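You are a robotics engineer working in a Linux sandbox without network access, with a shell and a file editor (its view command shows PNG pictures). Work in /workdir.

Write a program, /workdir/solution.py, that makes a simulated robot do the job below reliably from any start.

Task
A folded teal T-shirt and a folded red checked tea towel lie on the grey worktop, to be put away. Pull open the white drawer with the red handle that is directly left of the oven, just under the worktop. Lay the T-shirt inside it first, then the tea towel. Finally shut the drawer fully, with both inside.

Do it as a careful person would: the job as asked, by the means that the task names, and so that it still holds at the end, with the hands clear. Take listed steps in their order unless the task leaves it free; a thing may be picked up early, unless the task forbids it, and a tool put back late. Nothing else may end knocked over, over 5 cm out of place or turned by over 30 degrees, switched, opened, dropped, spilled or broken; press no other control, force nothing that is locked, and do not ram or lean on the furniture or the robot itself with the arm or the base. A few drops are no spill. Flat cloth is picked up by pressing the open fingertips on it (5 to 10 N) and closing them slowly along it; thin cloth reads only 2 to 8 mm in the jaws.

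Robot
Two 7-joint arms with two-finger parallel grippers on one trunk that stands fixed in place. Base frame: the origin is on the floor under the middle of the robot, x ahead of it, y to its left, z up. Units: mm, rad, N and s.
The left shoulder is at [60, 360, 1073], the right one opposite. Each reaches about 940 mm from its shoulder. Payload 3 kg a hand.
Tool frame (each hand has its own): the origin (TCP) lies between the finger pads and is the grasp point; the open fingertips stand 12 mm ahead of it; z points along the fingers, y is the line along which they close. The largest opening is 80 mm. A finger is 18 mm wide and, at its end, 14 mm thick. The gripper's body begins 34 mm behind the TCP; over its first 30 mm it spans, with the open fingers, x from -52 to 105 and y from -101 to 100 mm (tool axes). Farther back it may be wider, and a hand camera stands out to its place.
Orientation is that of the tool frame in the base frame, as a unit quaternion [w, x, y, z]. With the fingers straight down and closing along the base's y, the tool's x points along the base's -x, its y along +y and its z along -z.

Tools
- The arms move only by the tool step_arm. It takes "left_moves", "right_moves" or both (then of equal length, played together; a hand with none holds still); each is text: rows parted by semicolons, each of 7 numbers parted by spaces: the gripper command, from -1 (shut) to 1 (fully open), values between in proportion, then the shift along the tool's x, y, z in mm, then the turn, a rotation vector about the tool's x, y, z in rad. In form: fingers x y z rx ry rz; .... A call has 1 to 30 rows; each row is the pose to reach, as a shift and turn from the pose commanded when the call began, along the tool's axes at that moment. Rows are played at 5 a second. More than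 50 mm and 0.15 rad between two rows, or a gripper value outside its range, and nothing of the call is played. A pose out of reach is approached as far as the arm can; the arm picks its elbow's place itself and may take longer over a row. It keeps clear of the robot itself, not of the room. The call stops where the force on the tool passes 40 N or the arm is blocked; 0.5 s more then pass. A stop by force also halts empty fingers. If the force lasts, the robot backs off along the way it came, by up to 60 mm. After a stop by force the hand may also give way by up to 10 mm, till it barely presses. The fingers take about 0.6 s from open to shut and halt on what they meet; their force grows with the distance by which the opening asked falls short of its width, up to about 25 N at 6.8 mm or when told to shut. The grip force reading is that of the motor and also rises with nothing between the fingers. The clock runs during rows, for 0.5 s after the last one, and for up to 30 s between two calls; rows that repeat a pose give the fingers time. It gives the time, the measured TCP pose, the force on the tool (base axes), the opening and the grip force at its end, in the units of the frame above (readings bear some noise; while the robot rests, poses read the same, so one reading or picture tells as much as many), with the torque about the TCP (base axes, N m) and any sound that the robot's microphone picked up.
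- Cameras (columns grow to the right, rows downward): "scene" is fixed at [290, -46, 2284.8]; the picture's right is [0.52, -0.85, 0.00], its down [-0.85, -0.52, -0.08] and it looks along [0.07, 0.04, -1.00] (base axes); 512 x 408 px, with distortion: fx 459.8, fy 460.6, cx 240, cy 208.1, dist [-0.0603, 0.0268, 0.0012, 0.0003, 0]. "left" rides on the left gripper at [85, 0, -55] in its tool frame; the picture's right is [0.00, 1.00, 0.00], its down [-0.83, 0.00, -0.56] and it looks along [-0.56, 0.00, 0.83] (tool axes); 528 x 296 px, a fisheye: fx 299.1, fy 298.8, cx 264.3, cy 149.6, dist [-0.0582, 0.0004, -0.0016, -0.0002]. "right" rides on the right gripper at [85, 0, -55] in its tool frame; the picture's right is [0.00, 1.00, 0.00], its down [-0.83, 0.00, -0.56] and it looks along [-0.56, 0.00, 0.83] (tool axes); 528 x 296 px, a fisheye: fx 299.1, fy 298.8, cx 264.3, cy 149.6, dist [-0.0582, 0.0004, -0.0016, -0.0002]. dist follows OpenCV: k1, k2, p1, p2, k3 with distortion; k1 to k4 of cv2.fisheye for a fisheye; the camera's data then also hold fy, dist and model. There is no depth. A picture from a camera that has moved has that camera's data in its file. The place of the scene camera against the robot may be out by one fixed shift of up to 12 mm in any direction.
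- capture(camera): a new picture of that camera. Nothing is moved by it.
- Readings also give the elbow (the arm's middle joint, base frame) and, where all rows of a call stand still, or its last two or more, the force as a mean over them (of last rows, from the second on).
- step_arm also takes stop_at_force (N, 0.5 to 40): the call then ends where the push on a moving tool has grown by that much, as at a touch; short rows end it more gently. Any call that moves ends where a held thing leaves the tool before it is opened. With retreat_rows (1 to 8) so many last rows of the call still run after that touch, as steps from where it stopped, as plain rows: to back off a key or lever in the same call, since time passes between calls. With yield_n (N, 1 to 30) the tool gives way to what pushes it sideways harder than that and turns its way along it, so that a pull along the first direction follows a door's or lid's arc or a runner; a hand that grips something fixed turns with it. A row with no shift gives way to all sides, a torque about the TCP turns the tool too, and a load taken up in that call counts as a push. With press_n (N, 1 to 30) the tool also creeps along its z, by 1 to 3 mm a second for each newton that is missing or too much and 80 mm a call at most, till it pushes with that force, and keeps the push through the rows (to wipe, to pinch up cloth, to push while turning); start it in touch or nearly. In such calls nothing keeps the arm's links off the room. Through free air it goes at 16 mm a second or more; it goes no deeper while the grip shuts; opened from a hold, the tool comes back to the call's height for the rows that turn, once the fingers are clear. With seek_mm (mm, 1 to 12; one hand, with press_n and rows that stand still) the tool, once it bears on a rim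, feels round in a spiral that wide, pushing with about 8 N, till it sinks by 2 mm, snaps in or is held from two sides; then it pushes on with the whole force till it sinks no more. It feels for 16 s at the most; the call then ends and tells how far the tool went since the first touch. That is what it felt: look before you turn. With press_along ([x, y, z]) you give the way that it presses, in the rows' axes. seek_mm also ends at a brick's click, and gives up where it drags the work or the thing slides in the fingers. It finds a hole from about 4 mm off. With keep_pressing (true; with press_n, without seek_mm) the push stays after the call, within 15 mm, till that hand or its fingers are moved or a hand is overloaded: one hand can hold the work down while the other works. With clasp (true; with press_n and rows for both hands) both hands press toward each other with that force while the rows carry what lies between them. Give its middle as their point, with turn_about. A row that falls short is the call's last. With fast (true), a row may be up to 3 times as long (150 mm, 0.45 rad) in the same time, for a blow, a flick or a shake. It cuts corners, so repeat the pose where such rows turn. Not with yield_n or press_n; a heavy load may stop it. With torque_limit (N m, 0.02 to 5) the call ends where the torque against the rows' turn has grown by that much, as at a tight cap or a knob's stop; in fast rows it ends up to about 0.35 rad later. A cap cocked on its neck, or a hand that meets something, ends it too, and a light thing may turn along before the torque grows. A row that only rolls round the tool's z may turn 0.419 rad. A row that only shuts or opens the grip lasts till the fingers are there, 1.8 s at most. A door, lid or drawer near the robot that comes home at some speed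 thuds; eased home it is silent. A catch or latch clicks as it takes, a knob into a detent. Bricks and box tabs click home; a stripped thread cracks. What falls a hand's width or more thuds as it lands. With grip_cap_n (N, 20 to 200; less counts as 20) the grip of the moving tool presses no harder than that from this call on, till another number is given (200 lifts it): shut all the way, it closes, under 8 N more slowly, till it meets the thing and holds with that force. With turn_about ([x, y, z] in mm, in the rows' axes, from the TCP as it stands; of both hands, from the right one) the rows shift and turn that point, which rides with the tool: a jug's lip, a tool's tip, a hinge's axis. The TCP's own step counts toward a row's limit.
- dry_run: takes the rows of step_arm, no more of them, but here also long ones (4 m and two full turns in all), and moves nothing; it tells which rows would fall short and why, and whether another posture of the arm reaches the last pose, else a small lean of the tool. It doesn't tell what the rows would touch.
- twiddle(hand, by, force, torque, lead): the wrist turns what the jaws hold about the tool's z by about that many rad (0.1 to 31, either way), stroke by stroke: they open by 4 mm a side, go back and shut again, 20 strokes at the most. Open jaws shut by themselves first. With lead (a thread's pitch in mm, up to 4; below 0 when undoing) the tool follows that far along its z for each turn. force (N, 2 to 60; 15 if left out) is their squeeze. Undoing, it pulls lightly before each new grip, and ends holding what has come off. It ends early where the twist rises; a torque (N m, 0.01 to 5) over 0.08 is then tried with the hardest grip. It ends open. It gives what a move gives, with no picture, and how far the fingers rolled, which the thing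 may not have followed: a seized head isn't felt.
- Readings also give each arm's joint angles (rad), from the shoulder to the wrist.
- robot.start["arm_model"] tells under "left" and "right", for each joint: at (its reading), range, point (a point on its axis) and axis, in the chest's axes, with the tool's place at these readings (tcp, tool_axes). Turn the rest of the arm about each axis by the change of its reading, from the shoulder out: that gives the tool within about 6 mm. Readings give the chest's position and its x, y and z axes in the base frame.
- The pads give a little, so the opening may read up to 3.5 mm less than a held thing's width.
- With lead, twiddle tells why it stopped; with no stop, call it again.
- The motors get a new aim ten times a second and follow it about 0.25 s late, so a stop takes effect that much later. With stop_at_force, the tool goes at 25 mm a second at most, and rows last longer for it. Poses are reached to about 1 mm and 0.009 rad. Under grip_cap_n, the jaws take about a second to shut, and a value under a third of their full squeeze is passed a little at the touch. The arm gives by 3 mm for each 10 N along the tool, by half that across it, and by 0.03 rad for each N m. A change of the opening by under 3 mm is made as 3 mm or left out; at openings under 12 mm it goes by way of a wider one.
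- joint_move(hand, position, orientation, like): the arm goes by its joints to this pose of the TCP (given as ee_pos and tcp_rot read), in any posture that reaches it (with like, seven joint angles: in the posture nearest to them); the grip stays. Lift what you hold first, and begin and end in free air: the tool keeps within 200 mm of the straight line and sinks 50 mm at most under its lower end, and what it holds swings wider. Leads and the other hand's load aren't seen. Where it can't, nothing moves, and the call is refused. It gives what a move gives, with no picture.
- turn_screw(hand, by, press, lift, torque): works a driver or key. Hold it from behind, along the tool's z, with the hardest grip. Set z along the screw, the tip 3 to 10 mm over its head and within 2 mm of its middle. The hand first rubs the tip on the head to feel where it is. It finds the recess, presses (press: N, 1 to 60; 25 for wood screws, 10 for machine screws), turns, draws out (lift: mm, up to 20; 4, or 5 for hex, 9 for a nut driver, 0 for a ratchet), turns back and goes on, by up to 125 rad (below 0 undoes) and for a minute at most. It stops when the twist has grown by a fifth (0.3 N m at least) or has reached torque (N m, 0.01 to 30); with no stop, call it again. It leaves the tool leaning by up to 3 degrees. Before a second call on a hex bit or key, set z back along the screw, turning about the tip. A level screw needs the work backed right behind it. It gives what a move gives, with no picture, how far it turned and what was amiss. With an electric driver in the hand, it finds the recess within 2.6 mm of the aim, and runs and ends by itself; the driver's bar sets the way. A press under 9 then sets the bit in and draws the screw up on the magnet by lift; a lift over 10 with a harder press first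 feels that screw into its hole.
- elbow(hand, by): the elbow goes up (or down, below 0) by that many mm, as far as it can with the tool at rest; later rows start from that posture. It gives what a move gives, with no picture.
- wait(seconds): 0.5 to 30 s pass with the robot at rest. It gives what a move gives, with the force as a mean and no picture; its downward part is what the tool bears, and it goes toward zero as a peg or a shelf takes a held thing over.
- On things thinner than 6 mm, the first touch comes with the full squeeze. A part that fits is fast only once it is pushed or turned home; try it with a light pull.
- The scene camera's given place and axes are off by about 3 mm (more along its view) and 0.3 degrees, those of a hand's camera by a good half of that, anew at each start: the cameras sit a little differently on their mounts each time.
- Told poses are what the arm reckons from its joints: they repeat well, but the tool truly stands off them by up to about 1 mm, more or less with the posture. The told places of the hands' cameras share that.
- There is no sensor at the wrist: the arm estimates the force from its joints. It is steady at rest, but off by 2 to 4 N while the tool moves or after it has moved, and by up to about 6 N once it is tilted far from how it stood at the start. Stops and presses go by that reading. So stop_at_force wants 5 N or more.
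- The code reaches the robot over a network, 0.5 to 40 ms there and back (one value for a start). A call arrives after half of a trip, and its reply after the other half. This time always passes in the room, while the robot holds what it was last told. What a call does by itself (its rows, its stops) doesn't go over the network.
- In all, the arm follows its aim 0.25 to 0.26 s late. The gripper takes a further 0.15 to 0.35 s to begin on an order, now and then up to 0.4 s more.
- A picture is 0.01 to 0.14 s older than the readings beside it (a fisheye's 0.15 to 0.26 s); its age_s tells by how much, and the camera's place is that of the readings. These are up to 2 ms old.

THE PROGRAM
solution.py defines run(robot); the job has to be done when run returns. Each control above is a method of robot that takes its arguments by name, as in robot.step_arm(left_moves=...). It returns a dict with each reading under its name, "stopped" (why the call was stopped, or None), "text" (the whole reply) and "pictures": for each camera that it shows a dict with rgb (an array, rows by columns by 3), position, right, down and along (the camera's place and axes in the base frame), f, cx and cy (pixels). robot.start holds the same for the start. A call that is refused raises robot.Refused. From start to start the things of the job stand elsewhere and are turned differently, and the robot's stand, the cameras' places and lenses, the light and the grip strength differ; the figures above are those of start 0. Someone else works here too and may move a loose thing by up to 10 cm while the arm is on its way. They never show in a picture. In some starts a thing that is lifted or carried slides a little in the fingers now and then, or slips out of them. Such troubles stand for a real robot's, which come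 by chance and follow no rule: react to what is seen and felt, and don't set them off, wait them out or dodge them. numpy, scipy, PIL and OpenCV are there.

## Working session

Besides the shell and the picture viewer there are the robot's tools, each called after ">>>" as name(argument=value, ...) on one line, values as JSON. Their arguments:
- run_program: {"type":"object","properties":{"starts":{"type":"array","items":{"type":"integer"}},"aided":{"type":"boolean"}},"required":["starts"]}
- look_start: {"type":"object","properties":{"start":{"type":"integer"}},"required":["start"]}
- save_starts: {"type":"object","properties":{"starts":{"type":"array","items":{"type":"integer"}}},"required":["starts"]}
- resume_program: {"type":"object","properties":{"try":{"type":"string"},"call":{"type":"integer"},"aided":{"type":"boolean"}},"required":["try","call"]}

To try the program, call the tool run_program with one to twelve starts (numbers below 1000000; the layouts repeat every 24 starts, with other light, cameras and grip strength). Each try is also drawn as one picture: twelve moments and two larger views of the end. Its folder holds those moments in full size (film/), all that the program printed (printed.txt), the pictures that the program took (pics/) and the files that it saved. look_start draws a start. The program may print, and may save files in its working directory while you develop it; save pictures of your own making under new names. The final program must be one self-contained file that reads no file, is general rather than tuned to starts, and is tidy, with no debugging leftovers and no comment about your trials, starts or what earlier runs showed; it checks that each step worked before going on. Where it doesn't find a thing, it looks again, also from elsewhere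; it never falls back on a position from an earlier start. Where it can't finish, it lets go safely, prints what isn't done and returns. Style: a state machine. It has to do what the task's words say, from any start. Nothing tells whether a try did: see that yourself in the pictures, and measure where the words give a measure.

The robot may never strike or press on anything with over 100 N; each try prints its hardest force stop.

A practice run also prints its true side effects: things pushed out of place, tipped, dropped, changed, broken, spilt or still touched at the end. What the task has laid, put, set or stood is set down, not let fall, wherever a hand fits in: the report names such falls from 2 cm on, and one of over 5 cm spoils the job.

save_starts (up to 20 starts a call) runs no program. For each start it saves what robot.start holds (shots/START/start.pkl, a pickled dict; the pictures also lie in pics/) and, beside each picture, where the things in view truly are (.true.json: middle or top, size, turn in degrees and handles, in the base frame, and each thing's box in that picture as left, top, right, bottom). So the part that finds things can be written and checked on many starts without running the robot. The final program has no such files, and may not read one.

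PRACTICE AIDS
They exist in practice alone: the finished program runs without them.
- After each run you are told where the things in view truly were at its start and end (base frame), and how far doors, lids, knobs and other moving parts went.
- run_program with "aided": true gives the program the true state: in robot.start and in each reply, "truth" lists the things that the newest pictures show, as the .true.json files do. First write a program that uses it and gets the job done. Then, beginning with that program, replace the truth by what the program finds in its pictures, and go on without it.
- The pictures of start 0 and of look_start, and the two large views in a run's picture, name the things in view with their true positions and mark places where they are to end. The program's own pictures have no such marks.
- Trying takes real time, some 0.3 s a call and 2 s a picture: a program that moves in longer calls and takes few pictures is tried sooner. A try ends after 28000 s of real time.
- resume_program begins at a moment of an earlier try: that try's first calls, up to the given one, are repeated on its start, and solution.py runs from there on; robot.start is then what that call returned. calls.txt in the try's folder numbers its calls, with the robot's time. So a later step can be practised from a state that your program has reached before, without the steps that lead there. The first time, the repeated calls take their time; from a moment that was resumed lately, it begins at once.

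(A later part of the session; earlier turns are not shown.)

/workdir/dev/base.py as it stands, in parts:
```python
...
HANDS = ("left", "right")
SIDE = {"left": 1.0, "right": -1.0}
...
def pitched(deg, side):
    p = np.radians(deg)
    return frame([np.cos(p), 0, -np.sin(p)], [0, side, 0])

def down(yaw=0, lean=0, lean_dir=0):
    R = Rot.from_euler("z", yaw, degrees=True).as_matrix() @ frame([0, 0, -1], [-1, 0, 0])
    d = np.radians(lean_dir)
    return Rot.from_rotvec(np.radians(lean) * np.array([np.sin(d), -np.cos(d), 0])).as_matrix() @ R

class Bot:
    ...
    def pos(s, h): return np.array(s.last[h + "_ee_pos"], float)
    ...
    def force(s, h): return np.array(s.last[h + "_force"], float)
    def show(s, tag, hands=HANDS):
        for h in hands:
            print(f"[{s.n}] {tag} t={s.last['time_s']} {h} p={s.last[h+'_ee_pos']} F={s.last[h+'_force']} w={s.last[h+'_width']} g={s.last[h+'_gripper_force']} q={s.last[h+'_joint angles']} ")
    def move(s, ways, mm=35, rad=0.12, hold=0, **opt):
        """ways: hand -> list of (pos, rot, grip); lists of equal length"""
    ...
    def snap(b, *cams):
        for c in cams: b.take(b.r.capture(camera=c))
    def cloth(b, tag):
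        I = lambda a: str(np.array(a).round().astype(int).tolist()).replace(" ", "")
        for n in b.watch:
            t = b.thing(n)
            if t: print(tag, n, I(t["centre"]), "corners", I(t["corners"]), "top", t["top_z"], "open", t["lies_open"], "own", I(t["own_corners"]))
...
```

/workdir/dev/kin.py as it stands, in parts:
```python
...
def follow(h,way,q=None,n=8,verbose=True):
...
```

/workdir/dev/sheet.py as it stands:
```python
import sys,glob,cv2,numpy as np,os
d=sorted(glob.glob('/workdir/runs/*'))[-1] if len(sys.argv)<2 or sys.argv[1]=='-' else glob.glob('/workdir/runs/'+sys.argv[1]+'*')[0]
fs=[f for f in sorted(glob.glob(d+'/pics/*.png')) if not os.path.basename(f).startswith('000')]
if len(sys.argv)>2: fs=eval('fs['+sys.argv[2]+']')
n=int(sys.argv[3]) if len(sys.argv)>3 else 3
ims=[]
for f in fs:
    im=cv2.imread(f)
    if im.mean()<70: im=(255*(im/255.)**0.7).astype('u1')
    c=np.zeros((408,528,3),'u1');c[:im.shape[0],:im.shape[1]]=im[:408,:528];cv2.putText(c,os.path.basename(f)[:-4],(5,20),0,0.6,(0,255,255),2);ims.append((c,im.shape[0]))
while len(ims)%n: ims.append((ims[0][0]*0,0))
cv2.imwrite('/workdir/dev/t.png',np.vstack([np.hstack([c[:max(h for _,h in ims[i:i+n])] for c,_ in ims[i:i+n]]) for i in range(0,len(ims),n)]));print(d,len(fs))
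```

View /workdir/dev/t1.png

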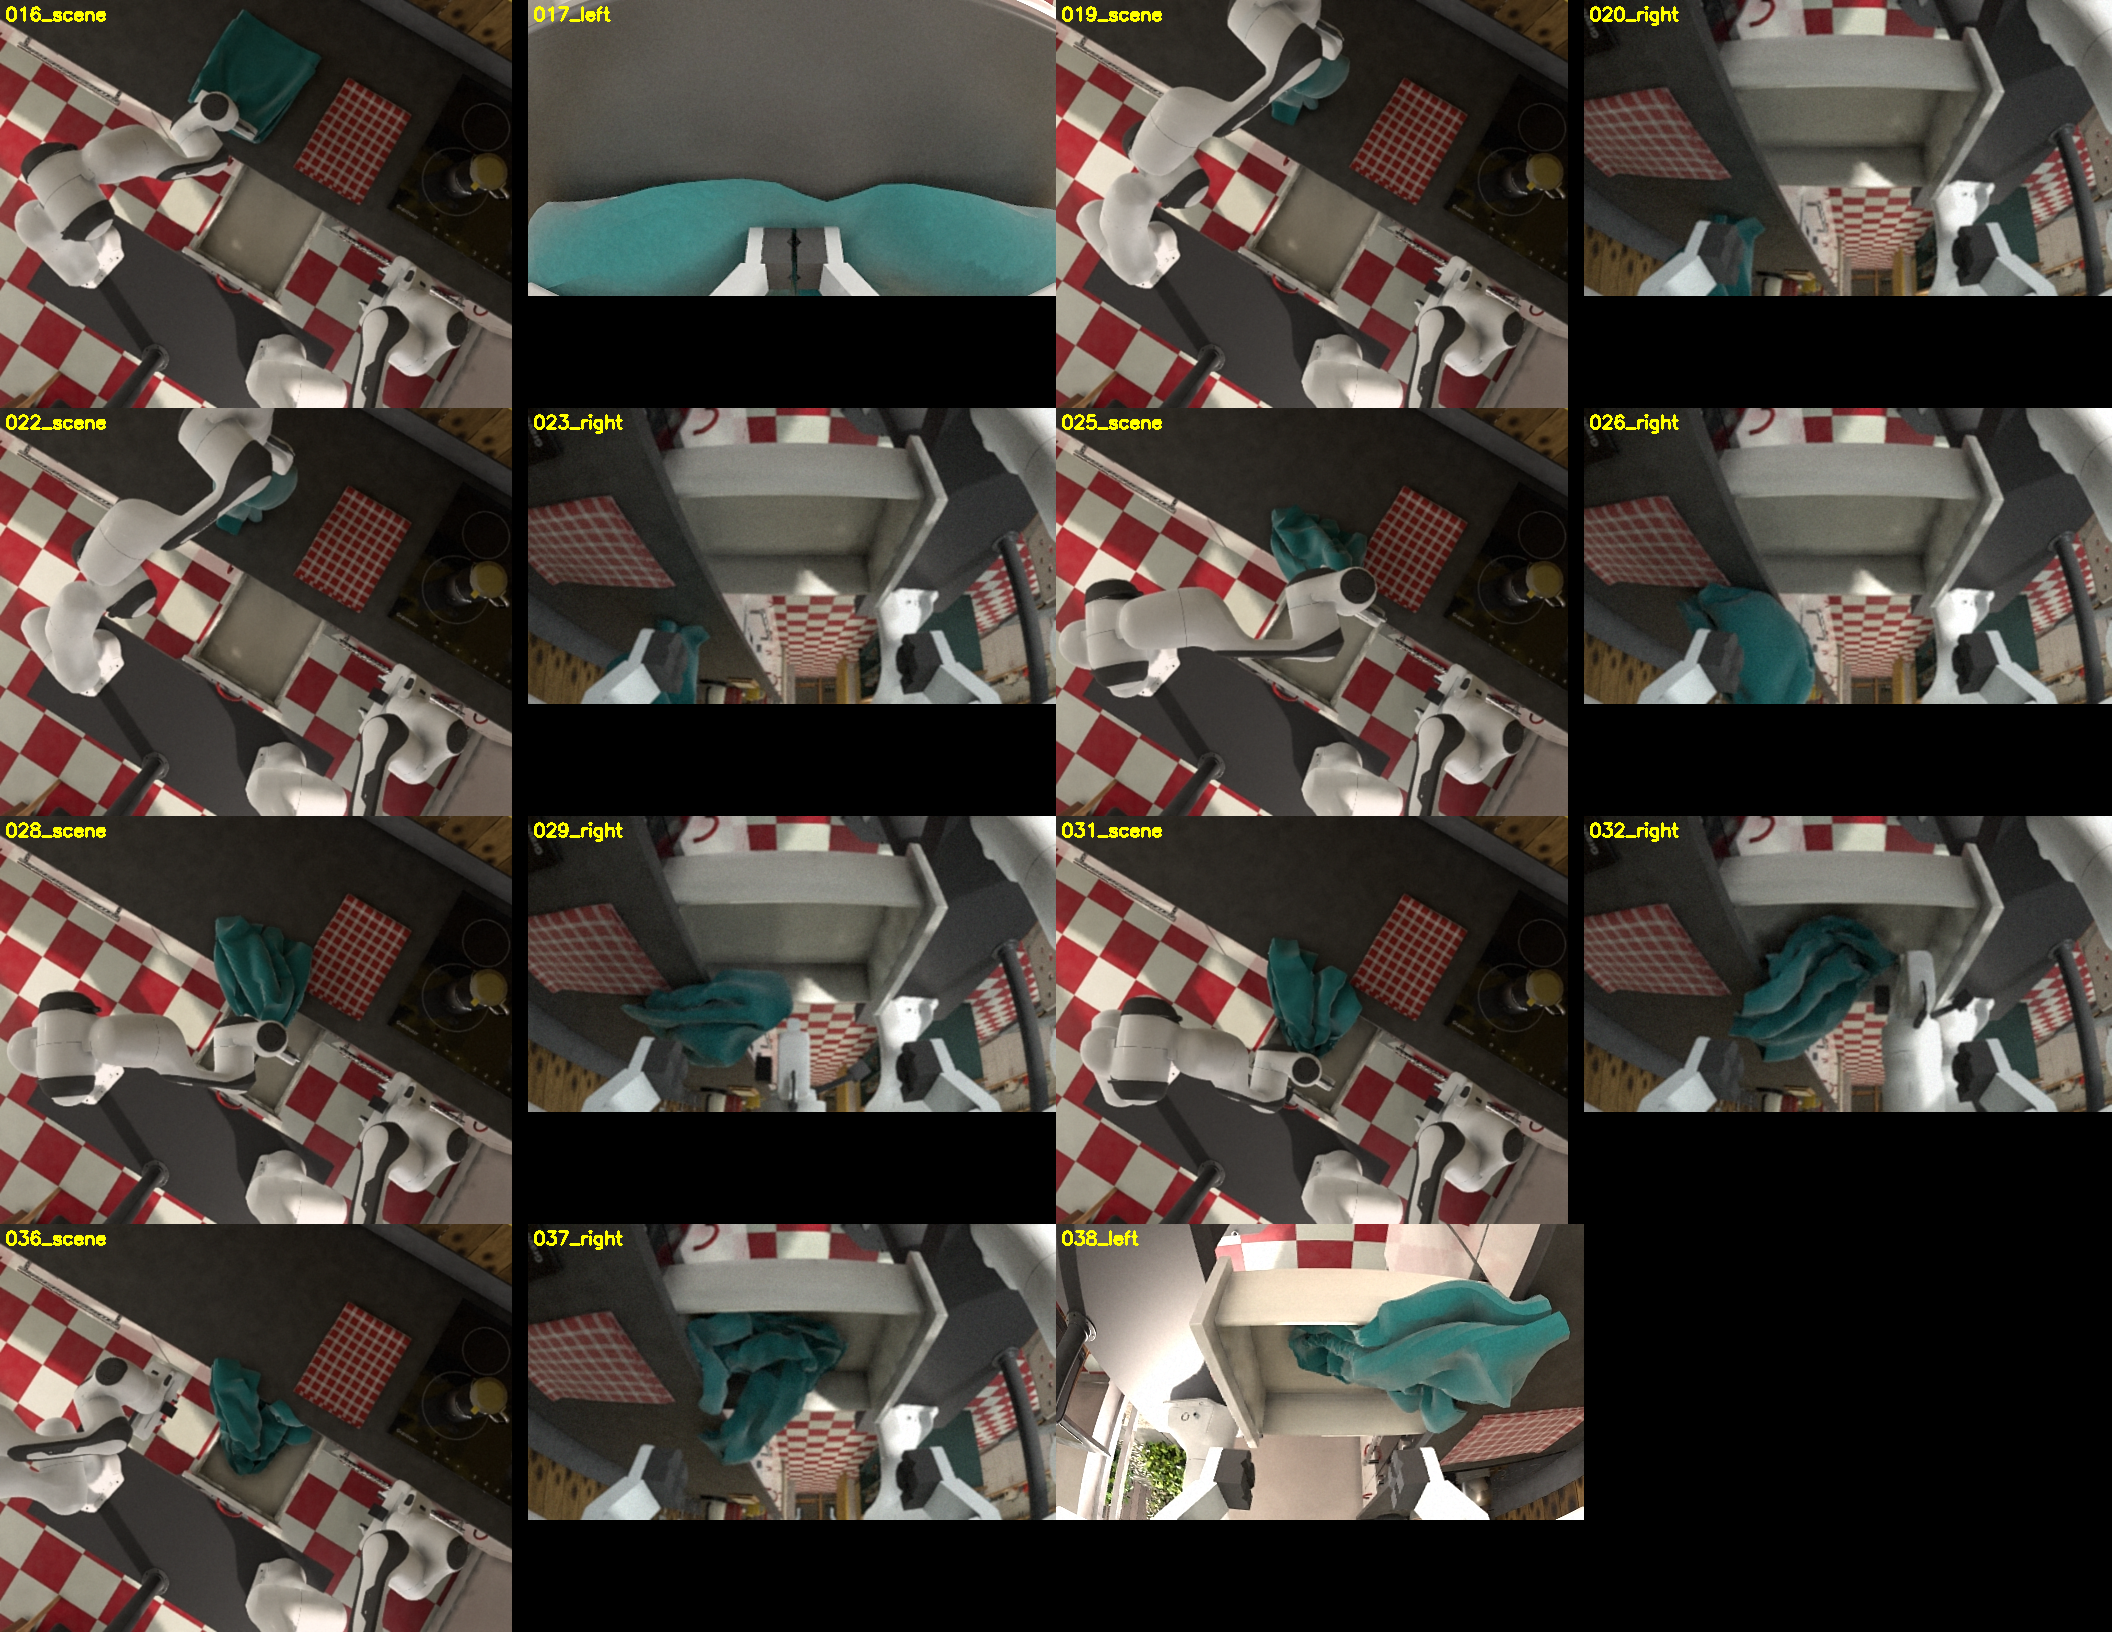

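View /workdir/dev/t.png

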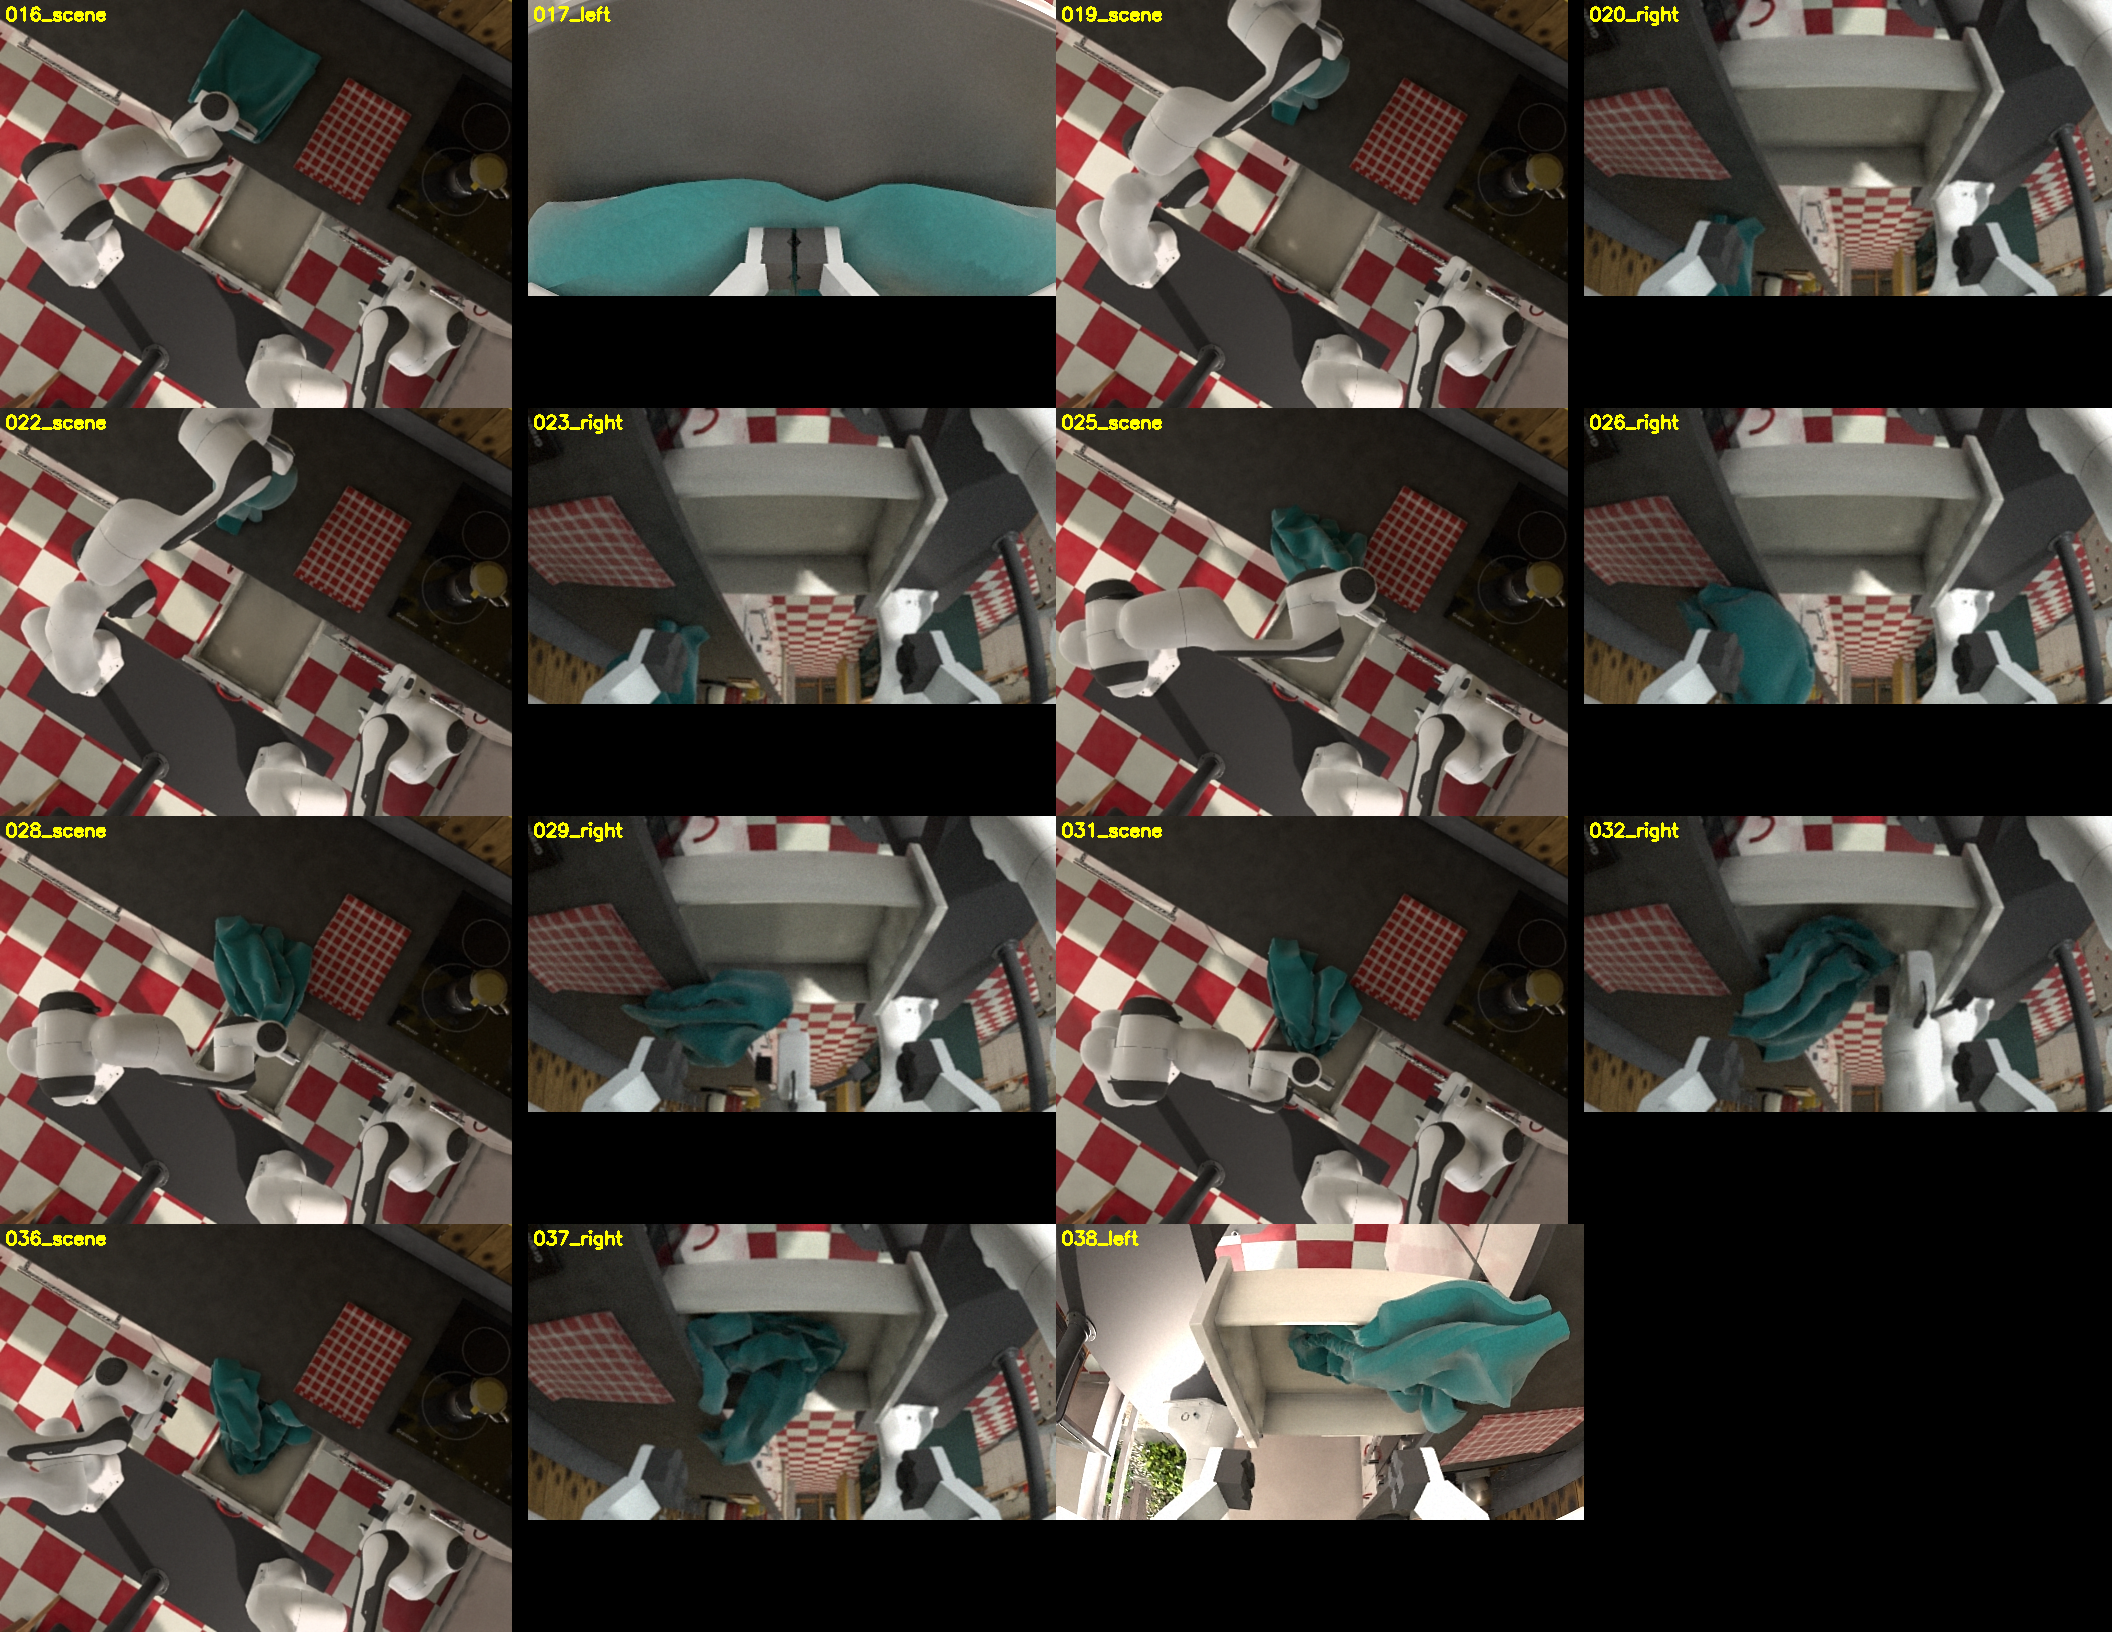

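```bash
cd /workdir/dev; python3 sheet.py 006_start18 "[0,1,2,4,6,8,10,13,14]" 3 2>/dev/null || (sed -i "s/fs=eval('fs\['+sys.argv\[2\]+'\]')/fs=[fs[i] for i in eval(sys.argv[2])] if sys.argv[2][0]=='[' else eval('fs['+sys.argv[2]+']')/" sheet.py; python3 sheet.py 006_start18 "[0,1,2,4,6,8,10,13,14]" 3)
```

```text
/workdir/runs/006_start18 9
```

View /workdir/dev/t.png

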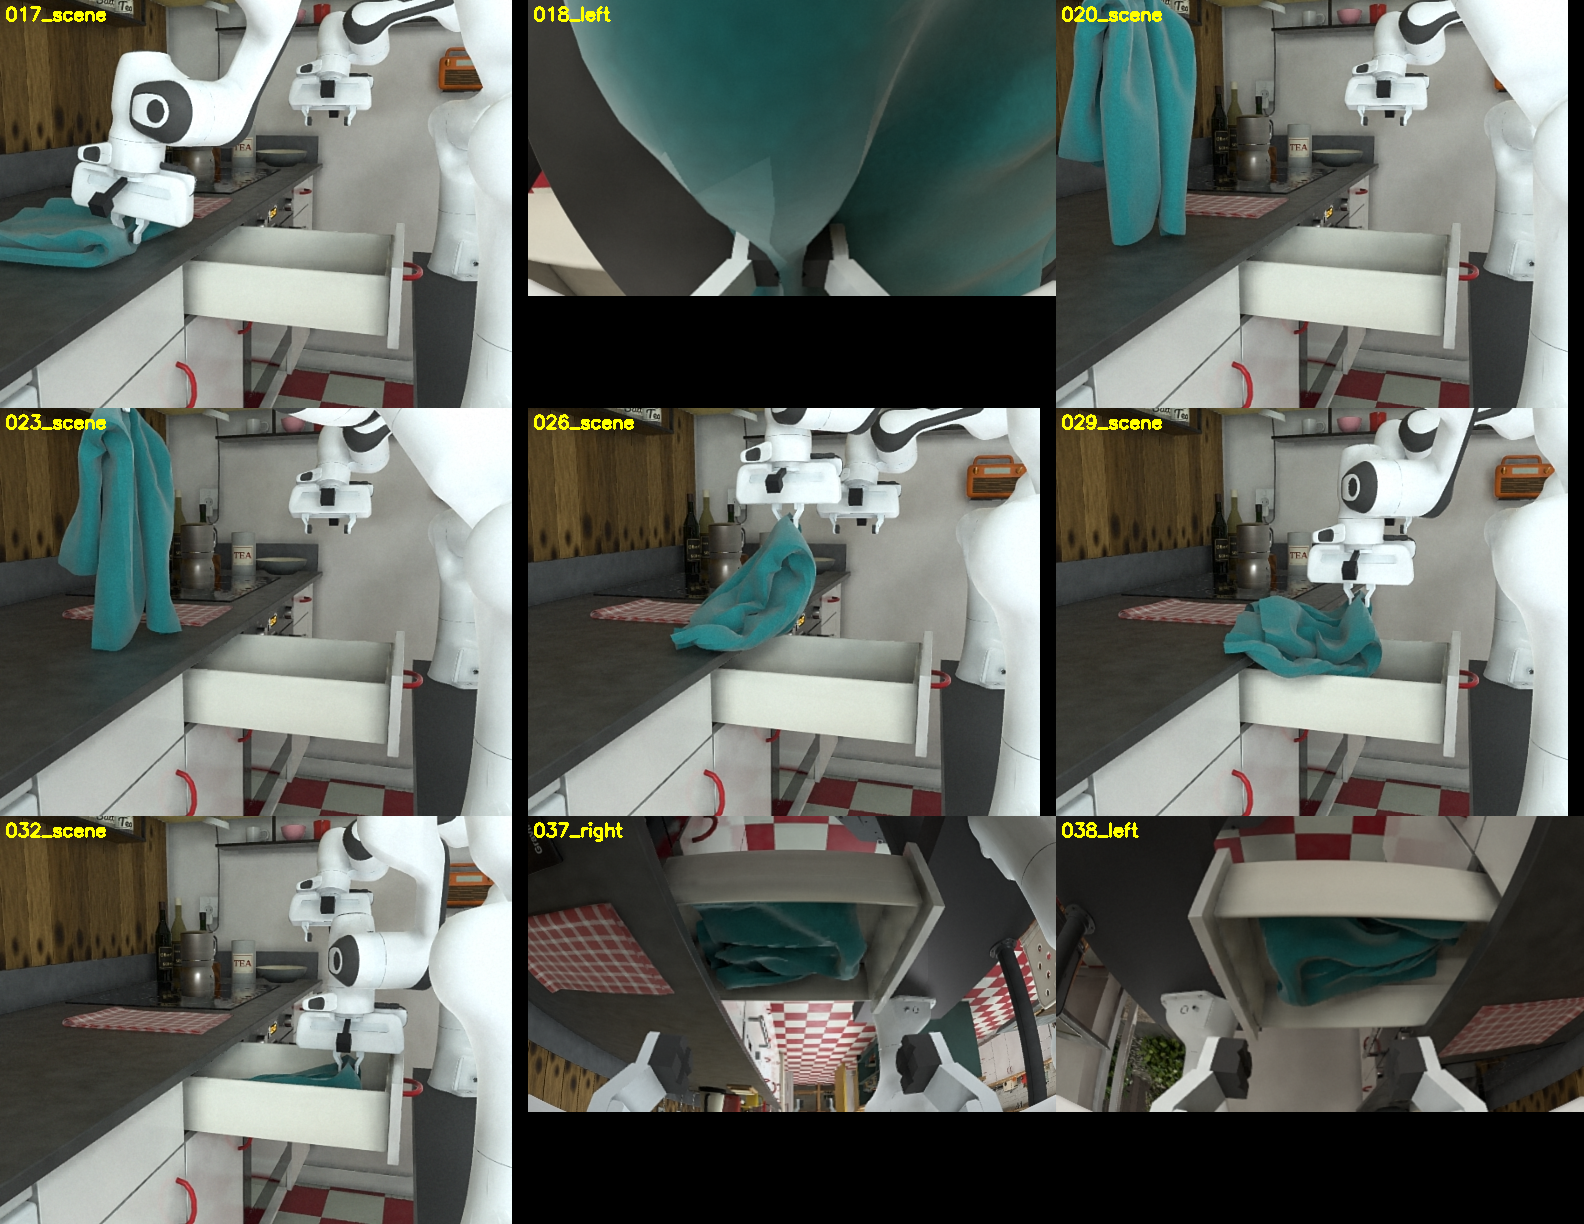

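```bash
cd /workdir/dev; cat > k2.py <<'E'
from kin import *
from base import down
def two(h,a,p,yaw=0):
    s=1 if h=='left' else -1
    return Rot.from_euler('z',yaw,degrees=True).as_matrix()@Rot.from_euler('y',-p,degrees=True).as_matrix()@Rot.from_euler('x',-s*a,degrees=True).as_matrix()@down(-90*s)
if __name__=='__main__':
  for hx,yd in [(623,20),(573,70),(623,-130),(523,-130)]:
    for h,s in [('left',1),('right',-1)]:
        print('--',hx,yd,h)
        y=yd+262+s*85;y2=yd+s*85
        follow(h,[((hx+89,y,980),two(h,20,8)),((hx+89,y,908),two(h,20,8)),((hx+100,y,1050),two(h,25,35)),((hx+100,y,1280),two(h,25,60)),((hx+60,y2,1280),two(h,20,50)),((hx-40,y2,1280),two(h,20,40)),((hx-40,y2,1100),two(h,15,20)),((max(hx-398,155)+95,y2,835),two(h,10,0))],n=5)
E
python3 k2.py | cut -c1-110
```

```text
-- 623 20 left
left [712. 367. 980.] err 0/0 0.00 marg 1.18 [-0.04  0.36 -0.04  1.85  0.5   0.88 -1.99] elbow [ 249.  372. 13
left [712. 367. 908.] err 0/0 0.00 marg 1.16 [-0.06  0.47 -0.01  1.88  0.55  0.75 -2.06] elbow [ 277.  374. 13
left [ 723.  367. 1050.] err 0/0 0.00 marg 1.01 [-0.2   0.2   0.15  2.03  0.96  0.55 -2.52] elbow [ 201.  376.
left [ 723.  367. 1280.] err 0/0 0.00 marg 0.95 [-0.22 -0.07  0.16  1.94  1.17  0.54 -2.7 ] elbow [ 122.  360.
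left [ 683.  105. 1280.] err 0/0 0.00 marg 0.88 [-0.17 -0.06  0.56  1.97  0.22  0.3  -1.51] elbow [ 118.  326.
left [ 583.  105. 1280.] err 0/0 0.00 marg 0.89 [-0.11 -0.35  0.5   2.15  0.42  0.56 -1.54] elbow [  24.  316.
left [ 583.  105. 1100.] err 0/0 0.00 marg 0.79 [-0.17 -0.12  0.6   2.25  0.29  0.59 -1.38] elbow [  98.  319.
left [320. 105. 835.] err 0/0 0.00 marg 0.17 [ 0.07  0.03  0.78  2.87  0.65  0.15 -1.36] elbow [ 125.  297. 13
-- 623 20 right
right [712. 197. 980.] err 0/0 0.00 marg 0.65 [ 0.51  1.08  0.38  0.75 -0.16  1.01 -0.89] elbow [ 320. -179. 1
right [712. 197. 908.] err 0/0 0.00 marg 0.58 [ 0.52  1.15  0.34  0.82 -0.13  0.88 -0.91] elbow [ 324. -178. 1
right [ 723.  197. 1050.] err 0/0 0.00 marg 0.94 [ 0.55  0.79  0.21  1.24 -0.31  0.4  -0.83] elbow [ 292. -199
right [ 723.  197. 1280.] err 0/0 0.00 marg 0.95 [ 0.68  0.62  0.02  1.1  -0.52  0.38 -0.75] elbow [ 253. -200
right [ 683.  -65. 1280.] err 0/0 0.00 marg 0.87 [ 0.27 -0.    0.18  1.92  0.    0.3  -1.3 ] elbow [ 134. -325
right [ 583.  -65. 1280.] err 0/0 0.00 marg 0.93 [ 0.3  -0.25  0.19  2.11  0.1   0.51 -1.26] elbow [  54. -345
right [ 583.  -65. 1100.] err 0/0 0.00 marg 0.84 [ 0.3  -0.05  0.2   2.19  0.14  0.57 -1.21] elbow [ 118. -325
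right [320. -65. 835.] err 0/0 0.00 marg 0.24 [ 0.52  0.08  0.38  2.79  0.53  0.15 -1.19] elbow [ 134. -282. 1
-- 573 70 left
left [662. 417. 980.] err 0/0 0.00 marg 1.02 [ 0.03  0.25 -0.21  2.01  0.56  0.89 -2.13] elbow [ 217.  373. 13
left [662. 417. 908.] err 0/0 0.00 marg 1.00 [ 0.    0.37 -0.17  2.04  0.64  0.76 -2.23] elbow [ 251.  374. 13
left [ 673.  417. 1050.] err 0/0 0.00 marg 0.87 [-0.08  0.08 -0.08  2.16  1.03  0.63 -2.66] elbow [ 166.  376.
left [ 673.  417. 1280.] err 0/0 0.00 marg 0.88 [-0.06 -0.2  -0.1   2.07  1.16  0.62 -2.77] elbow [  78.  369.
left [ 633.  155. 1280.] err 0/0 0.00 marg 0.87 [-0.11 -0.27  0.44  2.16  0.54  0.33 -1.79] elbow [  52.  324.
left [ 533.  155. 1280.] err 0/0 0.00 marg 0.72 [-0.08 -0.56  0.41  2.32  0.57  0.63 -1.69] elbow [ -40.  319.
left [ 533.  155. 1100.] err 0/0 0.00 marg 0.60 [-0.15 -0.34  0.53  2.44  0.49  0.63 -1.58] elbow [  29.  313.
left [270. 155. 835.] err 0/0 0.00 marg 0.03 [ 0.23 -0.14  0.76  3.01  1.16  0.21 -1.71] elbow [  62.  301. 13
-- 573 70 right
right [662. 247. 980.] err 0/0 0.00 marg 0.69 [ 0.57  1.04  0.4   0.84 -0.21  0.96 -0.78] elbow [ 304. -165. 1
right [662. 247. 908.] err 0/0 0.00 marg 0.61 [ 0.58  1.11  0.36  0.89 -0.2   0.83 -0.8 ] elbow [ 309. -161. 1
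right [ 673.  247. 1050.] err 0/0 0.00 marg 0.95 [ 0.64  0.78  0.19  1.25 -0.41  0.41 -0.66] elbow [ 274. -180
right [ 673.  247. 1280.] err 0/0 0.00 marg 0.98 [ 0.79  0.61 -0.    1.09 -0.65  0.44 -0.59] elbow [ 236. -184
right [ 633.  -15. 1280.] err 0/0 0.00 marg 0.88 [ 0.49 -0.06  0.04  1.99 -0.24  0.3  -1.01] elbow [ 114. -327
right [ 533.  -15. 1280.] err 0/0 0.00 marg 0.88 [ 0.56 -0.29  0.08  2.15 -0.12  0.52 -0.98] elbow [  46. -362
right [ 533.  -15. 1100.] err 0/0 0.00 marg 0.79 [ 0.59 -0.09  0.04  2.25  0.04  0.55 -1.01] elbow [ 103. -328
right [270. -15. 835.] err 0/0 0.00 marg 0.26 [ 0.82  0.1   0.26  2.78  0.47  0.12 -0.96] elbow [ 121. -264. 1
-- 623 -130 left
left [712. 217. 980.] err 0/0 0.00 marg 1.17 [ 0.03  0.38  0.14  1.87  0.4   0.75 -1.71] elbow [ 251.  342. 13
left [712. 217. 908.] err 0/0 0.00 marg 1.15 [ 0.03  0.49  0.16  1.89  0.44  0.62 -1.78] elbow [ 280.  341. 13
left [ 723.  217. 1050.] err 0/0 0.00 marg 0.89 [-0.14  0.23  0.38  2.05  0.84  0.31 -2.24] elbow [ 210.  350.
left [ 723.  217. 1280.] err 0/0 0.00 marg 0.84 [-0.18 -0.03  0.42  1.94  1.03  0.26 -2.45] elbow [ 130.  338.
left [ 683.  -45. 1280.] err 0/0 0.00 marg 0.98 [ 0.12  0.19  0.48  1.68 -0.47  0.4  -0.83] elbow [ 186.  305.
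left [ 583.  -45. 1280.] err 0/0 0.00 marg 1.12 [ 0.1  -0.07  0.55  1.9  -0.13  0.54 -0.94] elbow [ 103.  312.
left [ 583.  -45. 1100.] err 0/0 0.00 marg 1.06 [ 0.12  0.15  0.56  1.98 -0.13  0.61 -0.87] elbow [ 171.  303.
left [320. -45. 835.] err 0/0 0.00 marg 0.49 [ 0.36  0.3   0.57  2.55 -0.23  0.21 -0.46] elbow [ 193.  263. 13
-- 623 -130 right
right [712.  47. 980.] err 0/0 0.00 marg 1.07 [ 0.27  0.66  0.32  1.48  0.07  0.74 -1.14] elbow [ 299. -266. 1
right [712.  47. 908.] err 0/0 0.00 marg 0.97 [ 0.28  0.76  0.31  1.51  0.06  0.62 -1.16] elbow [ 317. -259. 1
right [ 723.   47. 1050.] err 0/0 0.00 marg 0.77 [ 0.31  0.5   0.27  1.74 -0.02  0.19 -1.19] elbow [ 264. -272
right [ 723.   47. 1280.] err 0/0 0.00 marg 0.70 [ 0.51  0.28  0.02  1.65 -0.29  0.12 -1.04] elbow [ 204. -278
right [ 683. -215. 1280.] err 0/0 0.00 marg 0.94 [ 0.09 -0.15  0.14  2.06  0.54  0.37 -1.91] elbow [  93. -345
right [ 583. -215. 1280.] err 0/0 0.00 marg 0.79 [ 0.06 -0.42  0.16  2.24  0.47  0.61 -1.75] elbow [   4. -350
right [ 583. -215. 1100.] err 0/0 0.00 marg 0.69 [ 0.01 -0.21  0.23  2.35  0.38  0.63 -1.64] elbow [  73. -341
right [ 320. -215.  835.] err 0/0 0.00 marg 0.03 [ 0.31 -0.12  0.34  3.01  0.93  0.22 -1.83] elbow [  90. -322
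-- 523 -130 left
left [612. 217. 980.] err 0/0 0.00 marg 0.80 [ 0.23  0.11 -0.03  2.24  0.54  0.66 -1.8 ] elbow [ 174.  335. 13
left [612. 217. 908.] err 0/0 0.00 marg 0.78 [ 0.22  0.25  0.    2.25  0.66  0.52 -1.93] elbow [ 214.  325. 13
left [ 623.  217. 1050.] err 0/0 0.00 marg 0.68 [ 0.2  -0.04  0.08  2.35  1.11  0.3  -2.42] elbow [ 127.  339.
left [ 623.  217. 1280.] err 0/0 0.00 marg 0.78 [ 0.21 -0.32  0.09  2.26  1.05  0.21 -2.43] elbow [  36.  357.
left [ 583.  -45. 1280.] err 0/0 0.00 marg 0.89 [-0.57 -0.23  1.17  2.01  0.04  0.32 -1.07] elbow [  67.  274.
left [ 483.  -45. 1280.] err 0/0 0.00 marg 0.91 [-0.19 -0.47  0.86  2.13  0.34  0.58 -1.16] elbow [ -20.  281.
left [ 483.  -45. 1100.] err 0/0 0.00 marg 0.79 [-0.33 -0.19  1.08  2.24  0.23  0.57 -1.  ] elbow [  63.  284.
left [250. -45. 835.] err 0/0 0.00 marg 0.40 [ 0.2   0.29  0.79  2.64 -0.58  0.18 -0.06] elbow [ 192.  274. 13
-- 523 -130 right
right [612.  47. 980.] err 0/0 0.00 marg 1.14 [ 0.34  0.4   0.3   1.9   0.19  0.56 -1.15] elbow [ 236. -273. 1
right [612.  47. 908.] err 0/0 0.00 marg 1.00 [ 0.35  0.52  0.29  1.92  0.18  0.42 -1.17] elbow [ 264. -261. 1
right [ 623.   47. 1050.] err 0/0 0.00 marg 0.63 [ 0.46  0.26  0.18  2.1   0.04  0.06 -1.14] elbow [ 197. -276
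right [ 623.   47. 1280.] err 0/0 0.00 marg 0.67 [ 0.8   0.02 -0.23  1.95 -0.68  0.09 -0.62] elbow [ 135. -311
right [ 583. -215. 1280.] err 0/0 0.00 marg 0.67 [ 0.83 -0.52 -0.53  2.37 -0.29  0.32 -1.27] elbow [  26. -459
right [ 483. -215. 1280.] err 0/0 0.00 marg 0.54 [ 0.76 -0.79 -0.37  2.49 -0.28  0.65 -1.16] elbow [ -44. -499
right [ 483. -215. 1100.] err 0/0 0.00 marg 0.39 [ 0.8  -0.58 -0.5   2.64 -0.22  0.62 -1.15] elbow [   9. -470
right [ 250. -215.  835.] err 105/105 0.17 marg 0.00 [ 1.16 -0.44 -1.13  3.04 -1.08  0.26 -0.44] elbow [  86. 
```

```bash
cd /workdir/dev; cat >> base.py <<'E'

def two(h, a, p, yaw=0):
    s = SIDE[h]
    return Rot.from_euler("xyz", [-s * a, -p, yaw], degrees=True).as_matrix() @ down(-90 * s)

def open_drawer(b, H):
    h = "left" if H[1] < 0 else "right"; o = "right" if h == "left" else "left"; s = SIDE[h]
    b.move({h: [((H[0] - 130, H[1] + s * 150, 1080),), ((H[0] - 130, H[1] + s * 120, 1000), pitched(70, s)), (H + [-110, 0, 30], pitched(10, s), 0.1)], o: [((430, -s * 400, 1100),)] * 3}, mm=45, rad=0.14)
    b.move({h: [(H + [-45, 0, 8],), (H + [2, 0, -1],)]}, mm=20)
    b.move({h: [(None, None, -1)]}, hold=1)
    b.move({h: [(H + [-110, 0, 0],), (H + [-220, 0, 0], pitched(45, s)), ((max(155, H[0] - 398), H[1], H[2]), pitched(45, s))]}, mm=20)
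    b.show("open", [h])
    p = b.pos(h)
    b.move({h: [(None, None, 0.0)]})
    b.move({h: [(p + [-30, 0, 30],), (p + [0, 0, 150],), ((400, s * 200, 1100), two(h, 10, 0), 1)]}, mm=45, rad=0.14)
    return h, p

def close_drawer(b, h, p, H):
    o = "right" if h == "left" else "left"; s = SIDE[h]
    b.move({h: [(p + [60, s * 50, 220], pitched(60, s), 0.1), (p + [-20, 0, 120], pitched(45, s)), (p + [-30, 0, 30],), (p,)], o: [((430, -s * 400, 1100),)] * 4}, mm=35)
    b.move({h: [(None, None, -1)]}, hold=1)
    b.show("regrip", [h])
    b.move({h: [(H + [-220, 0, 0],), (H + [-110, 0, 0], pitched(10, s)), (H + [-20, 0, 0],)]}, mm=20)
    b.show("push", [h])
    b.move({h: [(H + [6, 0, 0],)]}, mm=4, stop_at_force=20)
    b.show("shut", [h])
    b.move({h: [(None, None, 0.1)]})
    b.move({h: [(H + [-80, 0, 15],), (H + [-130, 0, 150], pitched(50, s))]})
E
cat > e5.py <<'E'
def run(robot):
    b = Bot(robot); t0 = time.time()
    T = {t["name"]: t for t in robot.start["truth"]}
    H = np.array(T["cooker side drawer"]["handles"][0])
    var = {(523, -80): ((22, 8), (25, 3)), (523, -130): ((32, 8), (35, 2)), (623, 20): ((15, 8), (15, 5)), (573, 70): ((25, 4), (55, 0))}[(H[0], H[1])]
    dh, p = open_drawer(b, H)
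    xf = p[0] + 55; xe = H[0] - 3
    for name, (inset, pitch), yc, half, thick, L, floor in [("t-shirt", var[0], H[1] + 261, 80, 18, 370, 749), ("tea towel", var[1], H[1] - 100, 72, 8, 340, 780)]:
        b.watch = [name]
        x = H[0] + 65 + inset
        def W(x, y, z, a, p, g=None): return {h: (np.array([x, y + SIDE[h] * half, z]), two(h, a, p), g) for h in HANDS}
        def go(*ws, **k): return b.move({h: [w[h] for w in ws] for h in HANDS}, **k)
        go(W(x - 60, yc, 1050, 18, pitch, 1), mm=45, rad=0.14)
        go(W(x, yc, 902 + thick + 14, 18, pitch), mm=30)
        b.show("above")
        b.move({h: [(None,)] for h in HANDS}, hold=8, press_n=8)
        b.show("press")
        b.move({h: [(None, None, g) for g in np.linspace(1, -1, 6)[1:]] for h in HANDS}, hold=1, press_n=8)
        b.show("closed"); b.snap("left")
        go(W(x + 10, yc, 1050, 20, 25), W(x + 10, yc, 890 + L + 40, 20, 50), mm=35)
        b.show("lift"); b.snap("scene"); b.cloth("lift")
        go(W(xe + 60, H[1], 890 + L + 40, 18, 45), W(xe - 35, H[1], 890 + L + 40, 15, 35), W(xe - 35, H[1], floor + L, 12, 20), mm=30)
        b.snap("scene"); b.cloth("touch")
        go(W(xe - 55, H[1], floor + L - 70, 10, 10), W(xf + 50, H[1], 840, 4, -10), mm=25)
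        b.show("down"); b.snap("scene"); b.cloth("down")
        b.move({h: [(None, None, 0.3)] for h in HANDS})
        go(W(xf + 70, H[1], 950, 6, -5), mm=45)
        b.move({h: [((370, H[1] + SIDE[h] * 230, 1080), two(h, 10, 0))] for h in HANDS}, mm=45)
        b.snap("scene", "left", "right"); b.cloth("end")
    close_drawer(b, dh, p, H)
    print("real", time.time() - t0)
E
python3 - <<'E'
s=open('/workdir/dev/base.py').read()
s=s.replace("""p={s.last[h+'_ee_pos']} F={s.last[h+'_force']}""","""p={s.pos(h).round().astype(int)} F={s.force(h).round().astype(int)}""").replace(""" q={s.last[h+'_joint angles']}""","")
open('/workdir/dev/base.py','w').write(s)
E
cat base.py e5.py > ../solution.py
```

```text
(no output)
```

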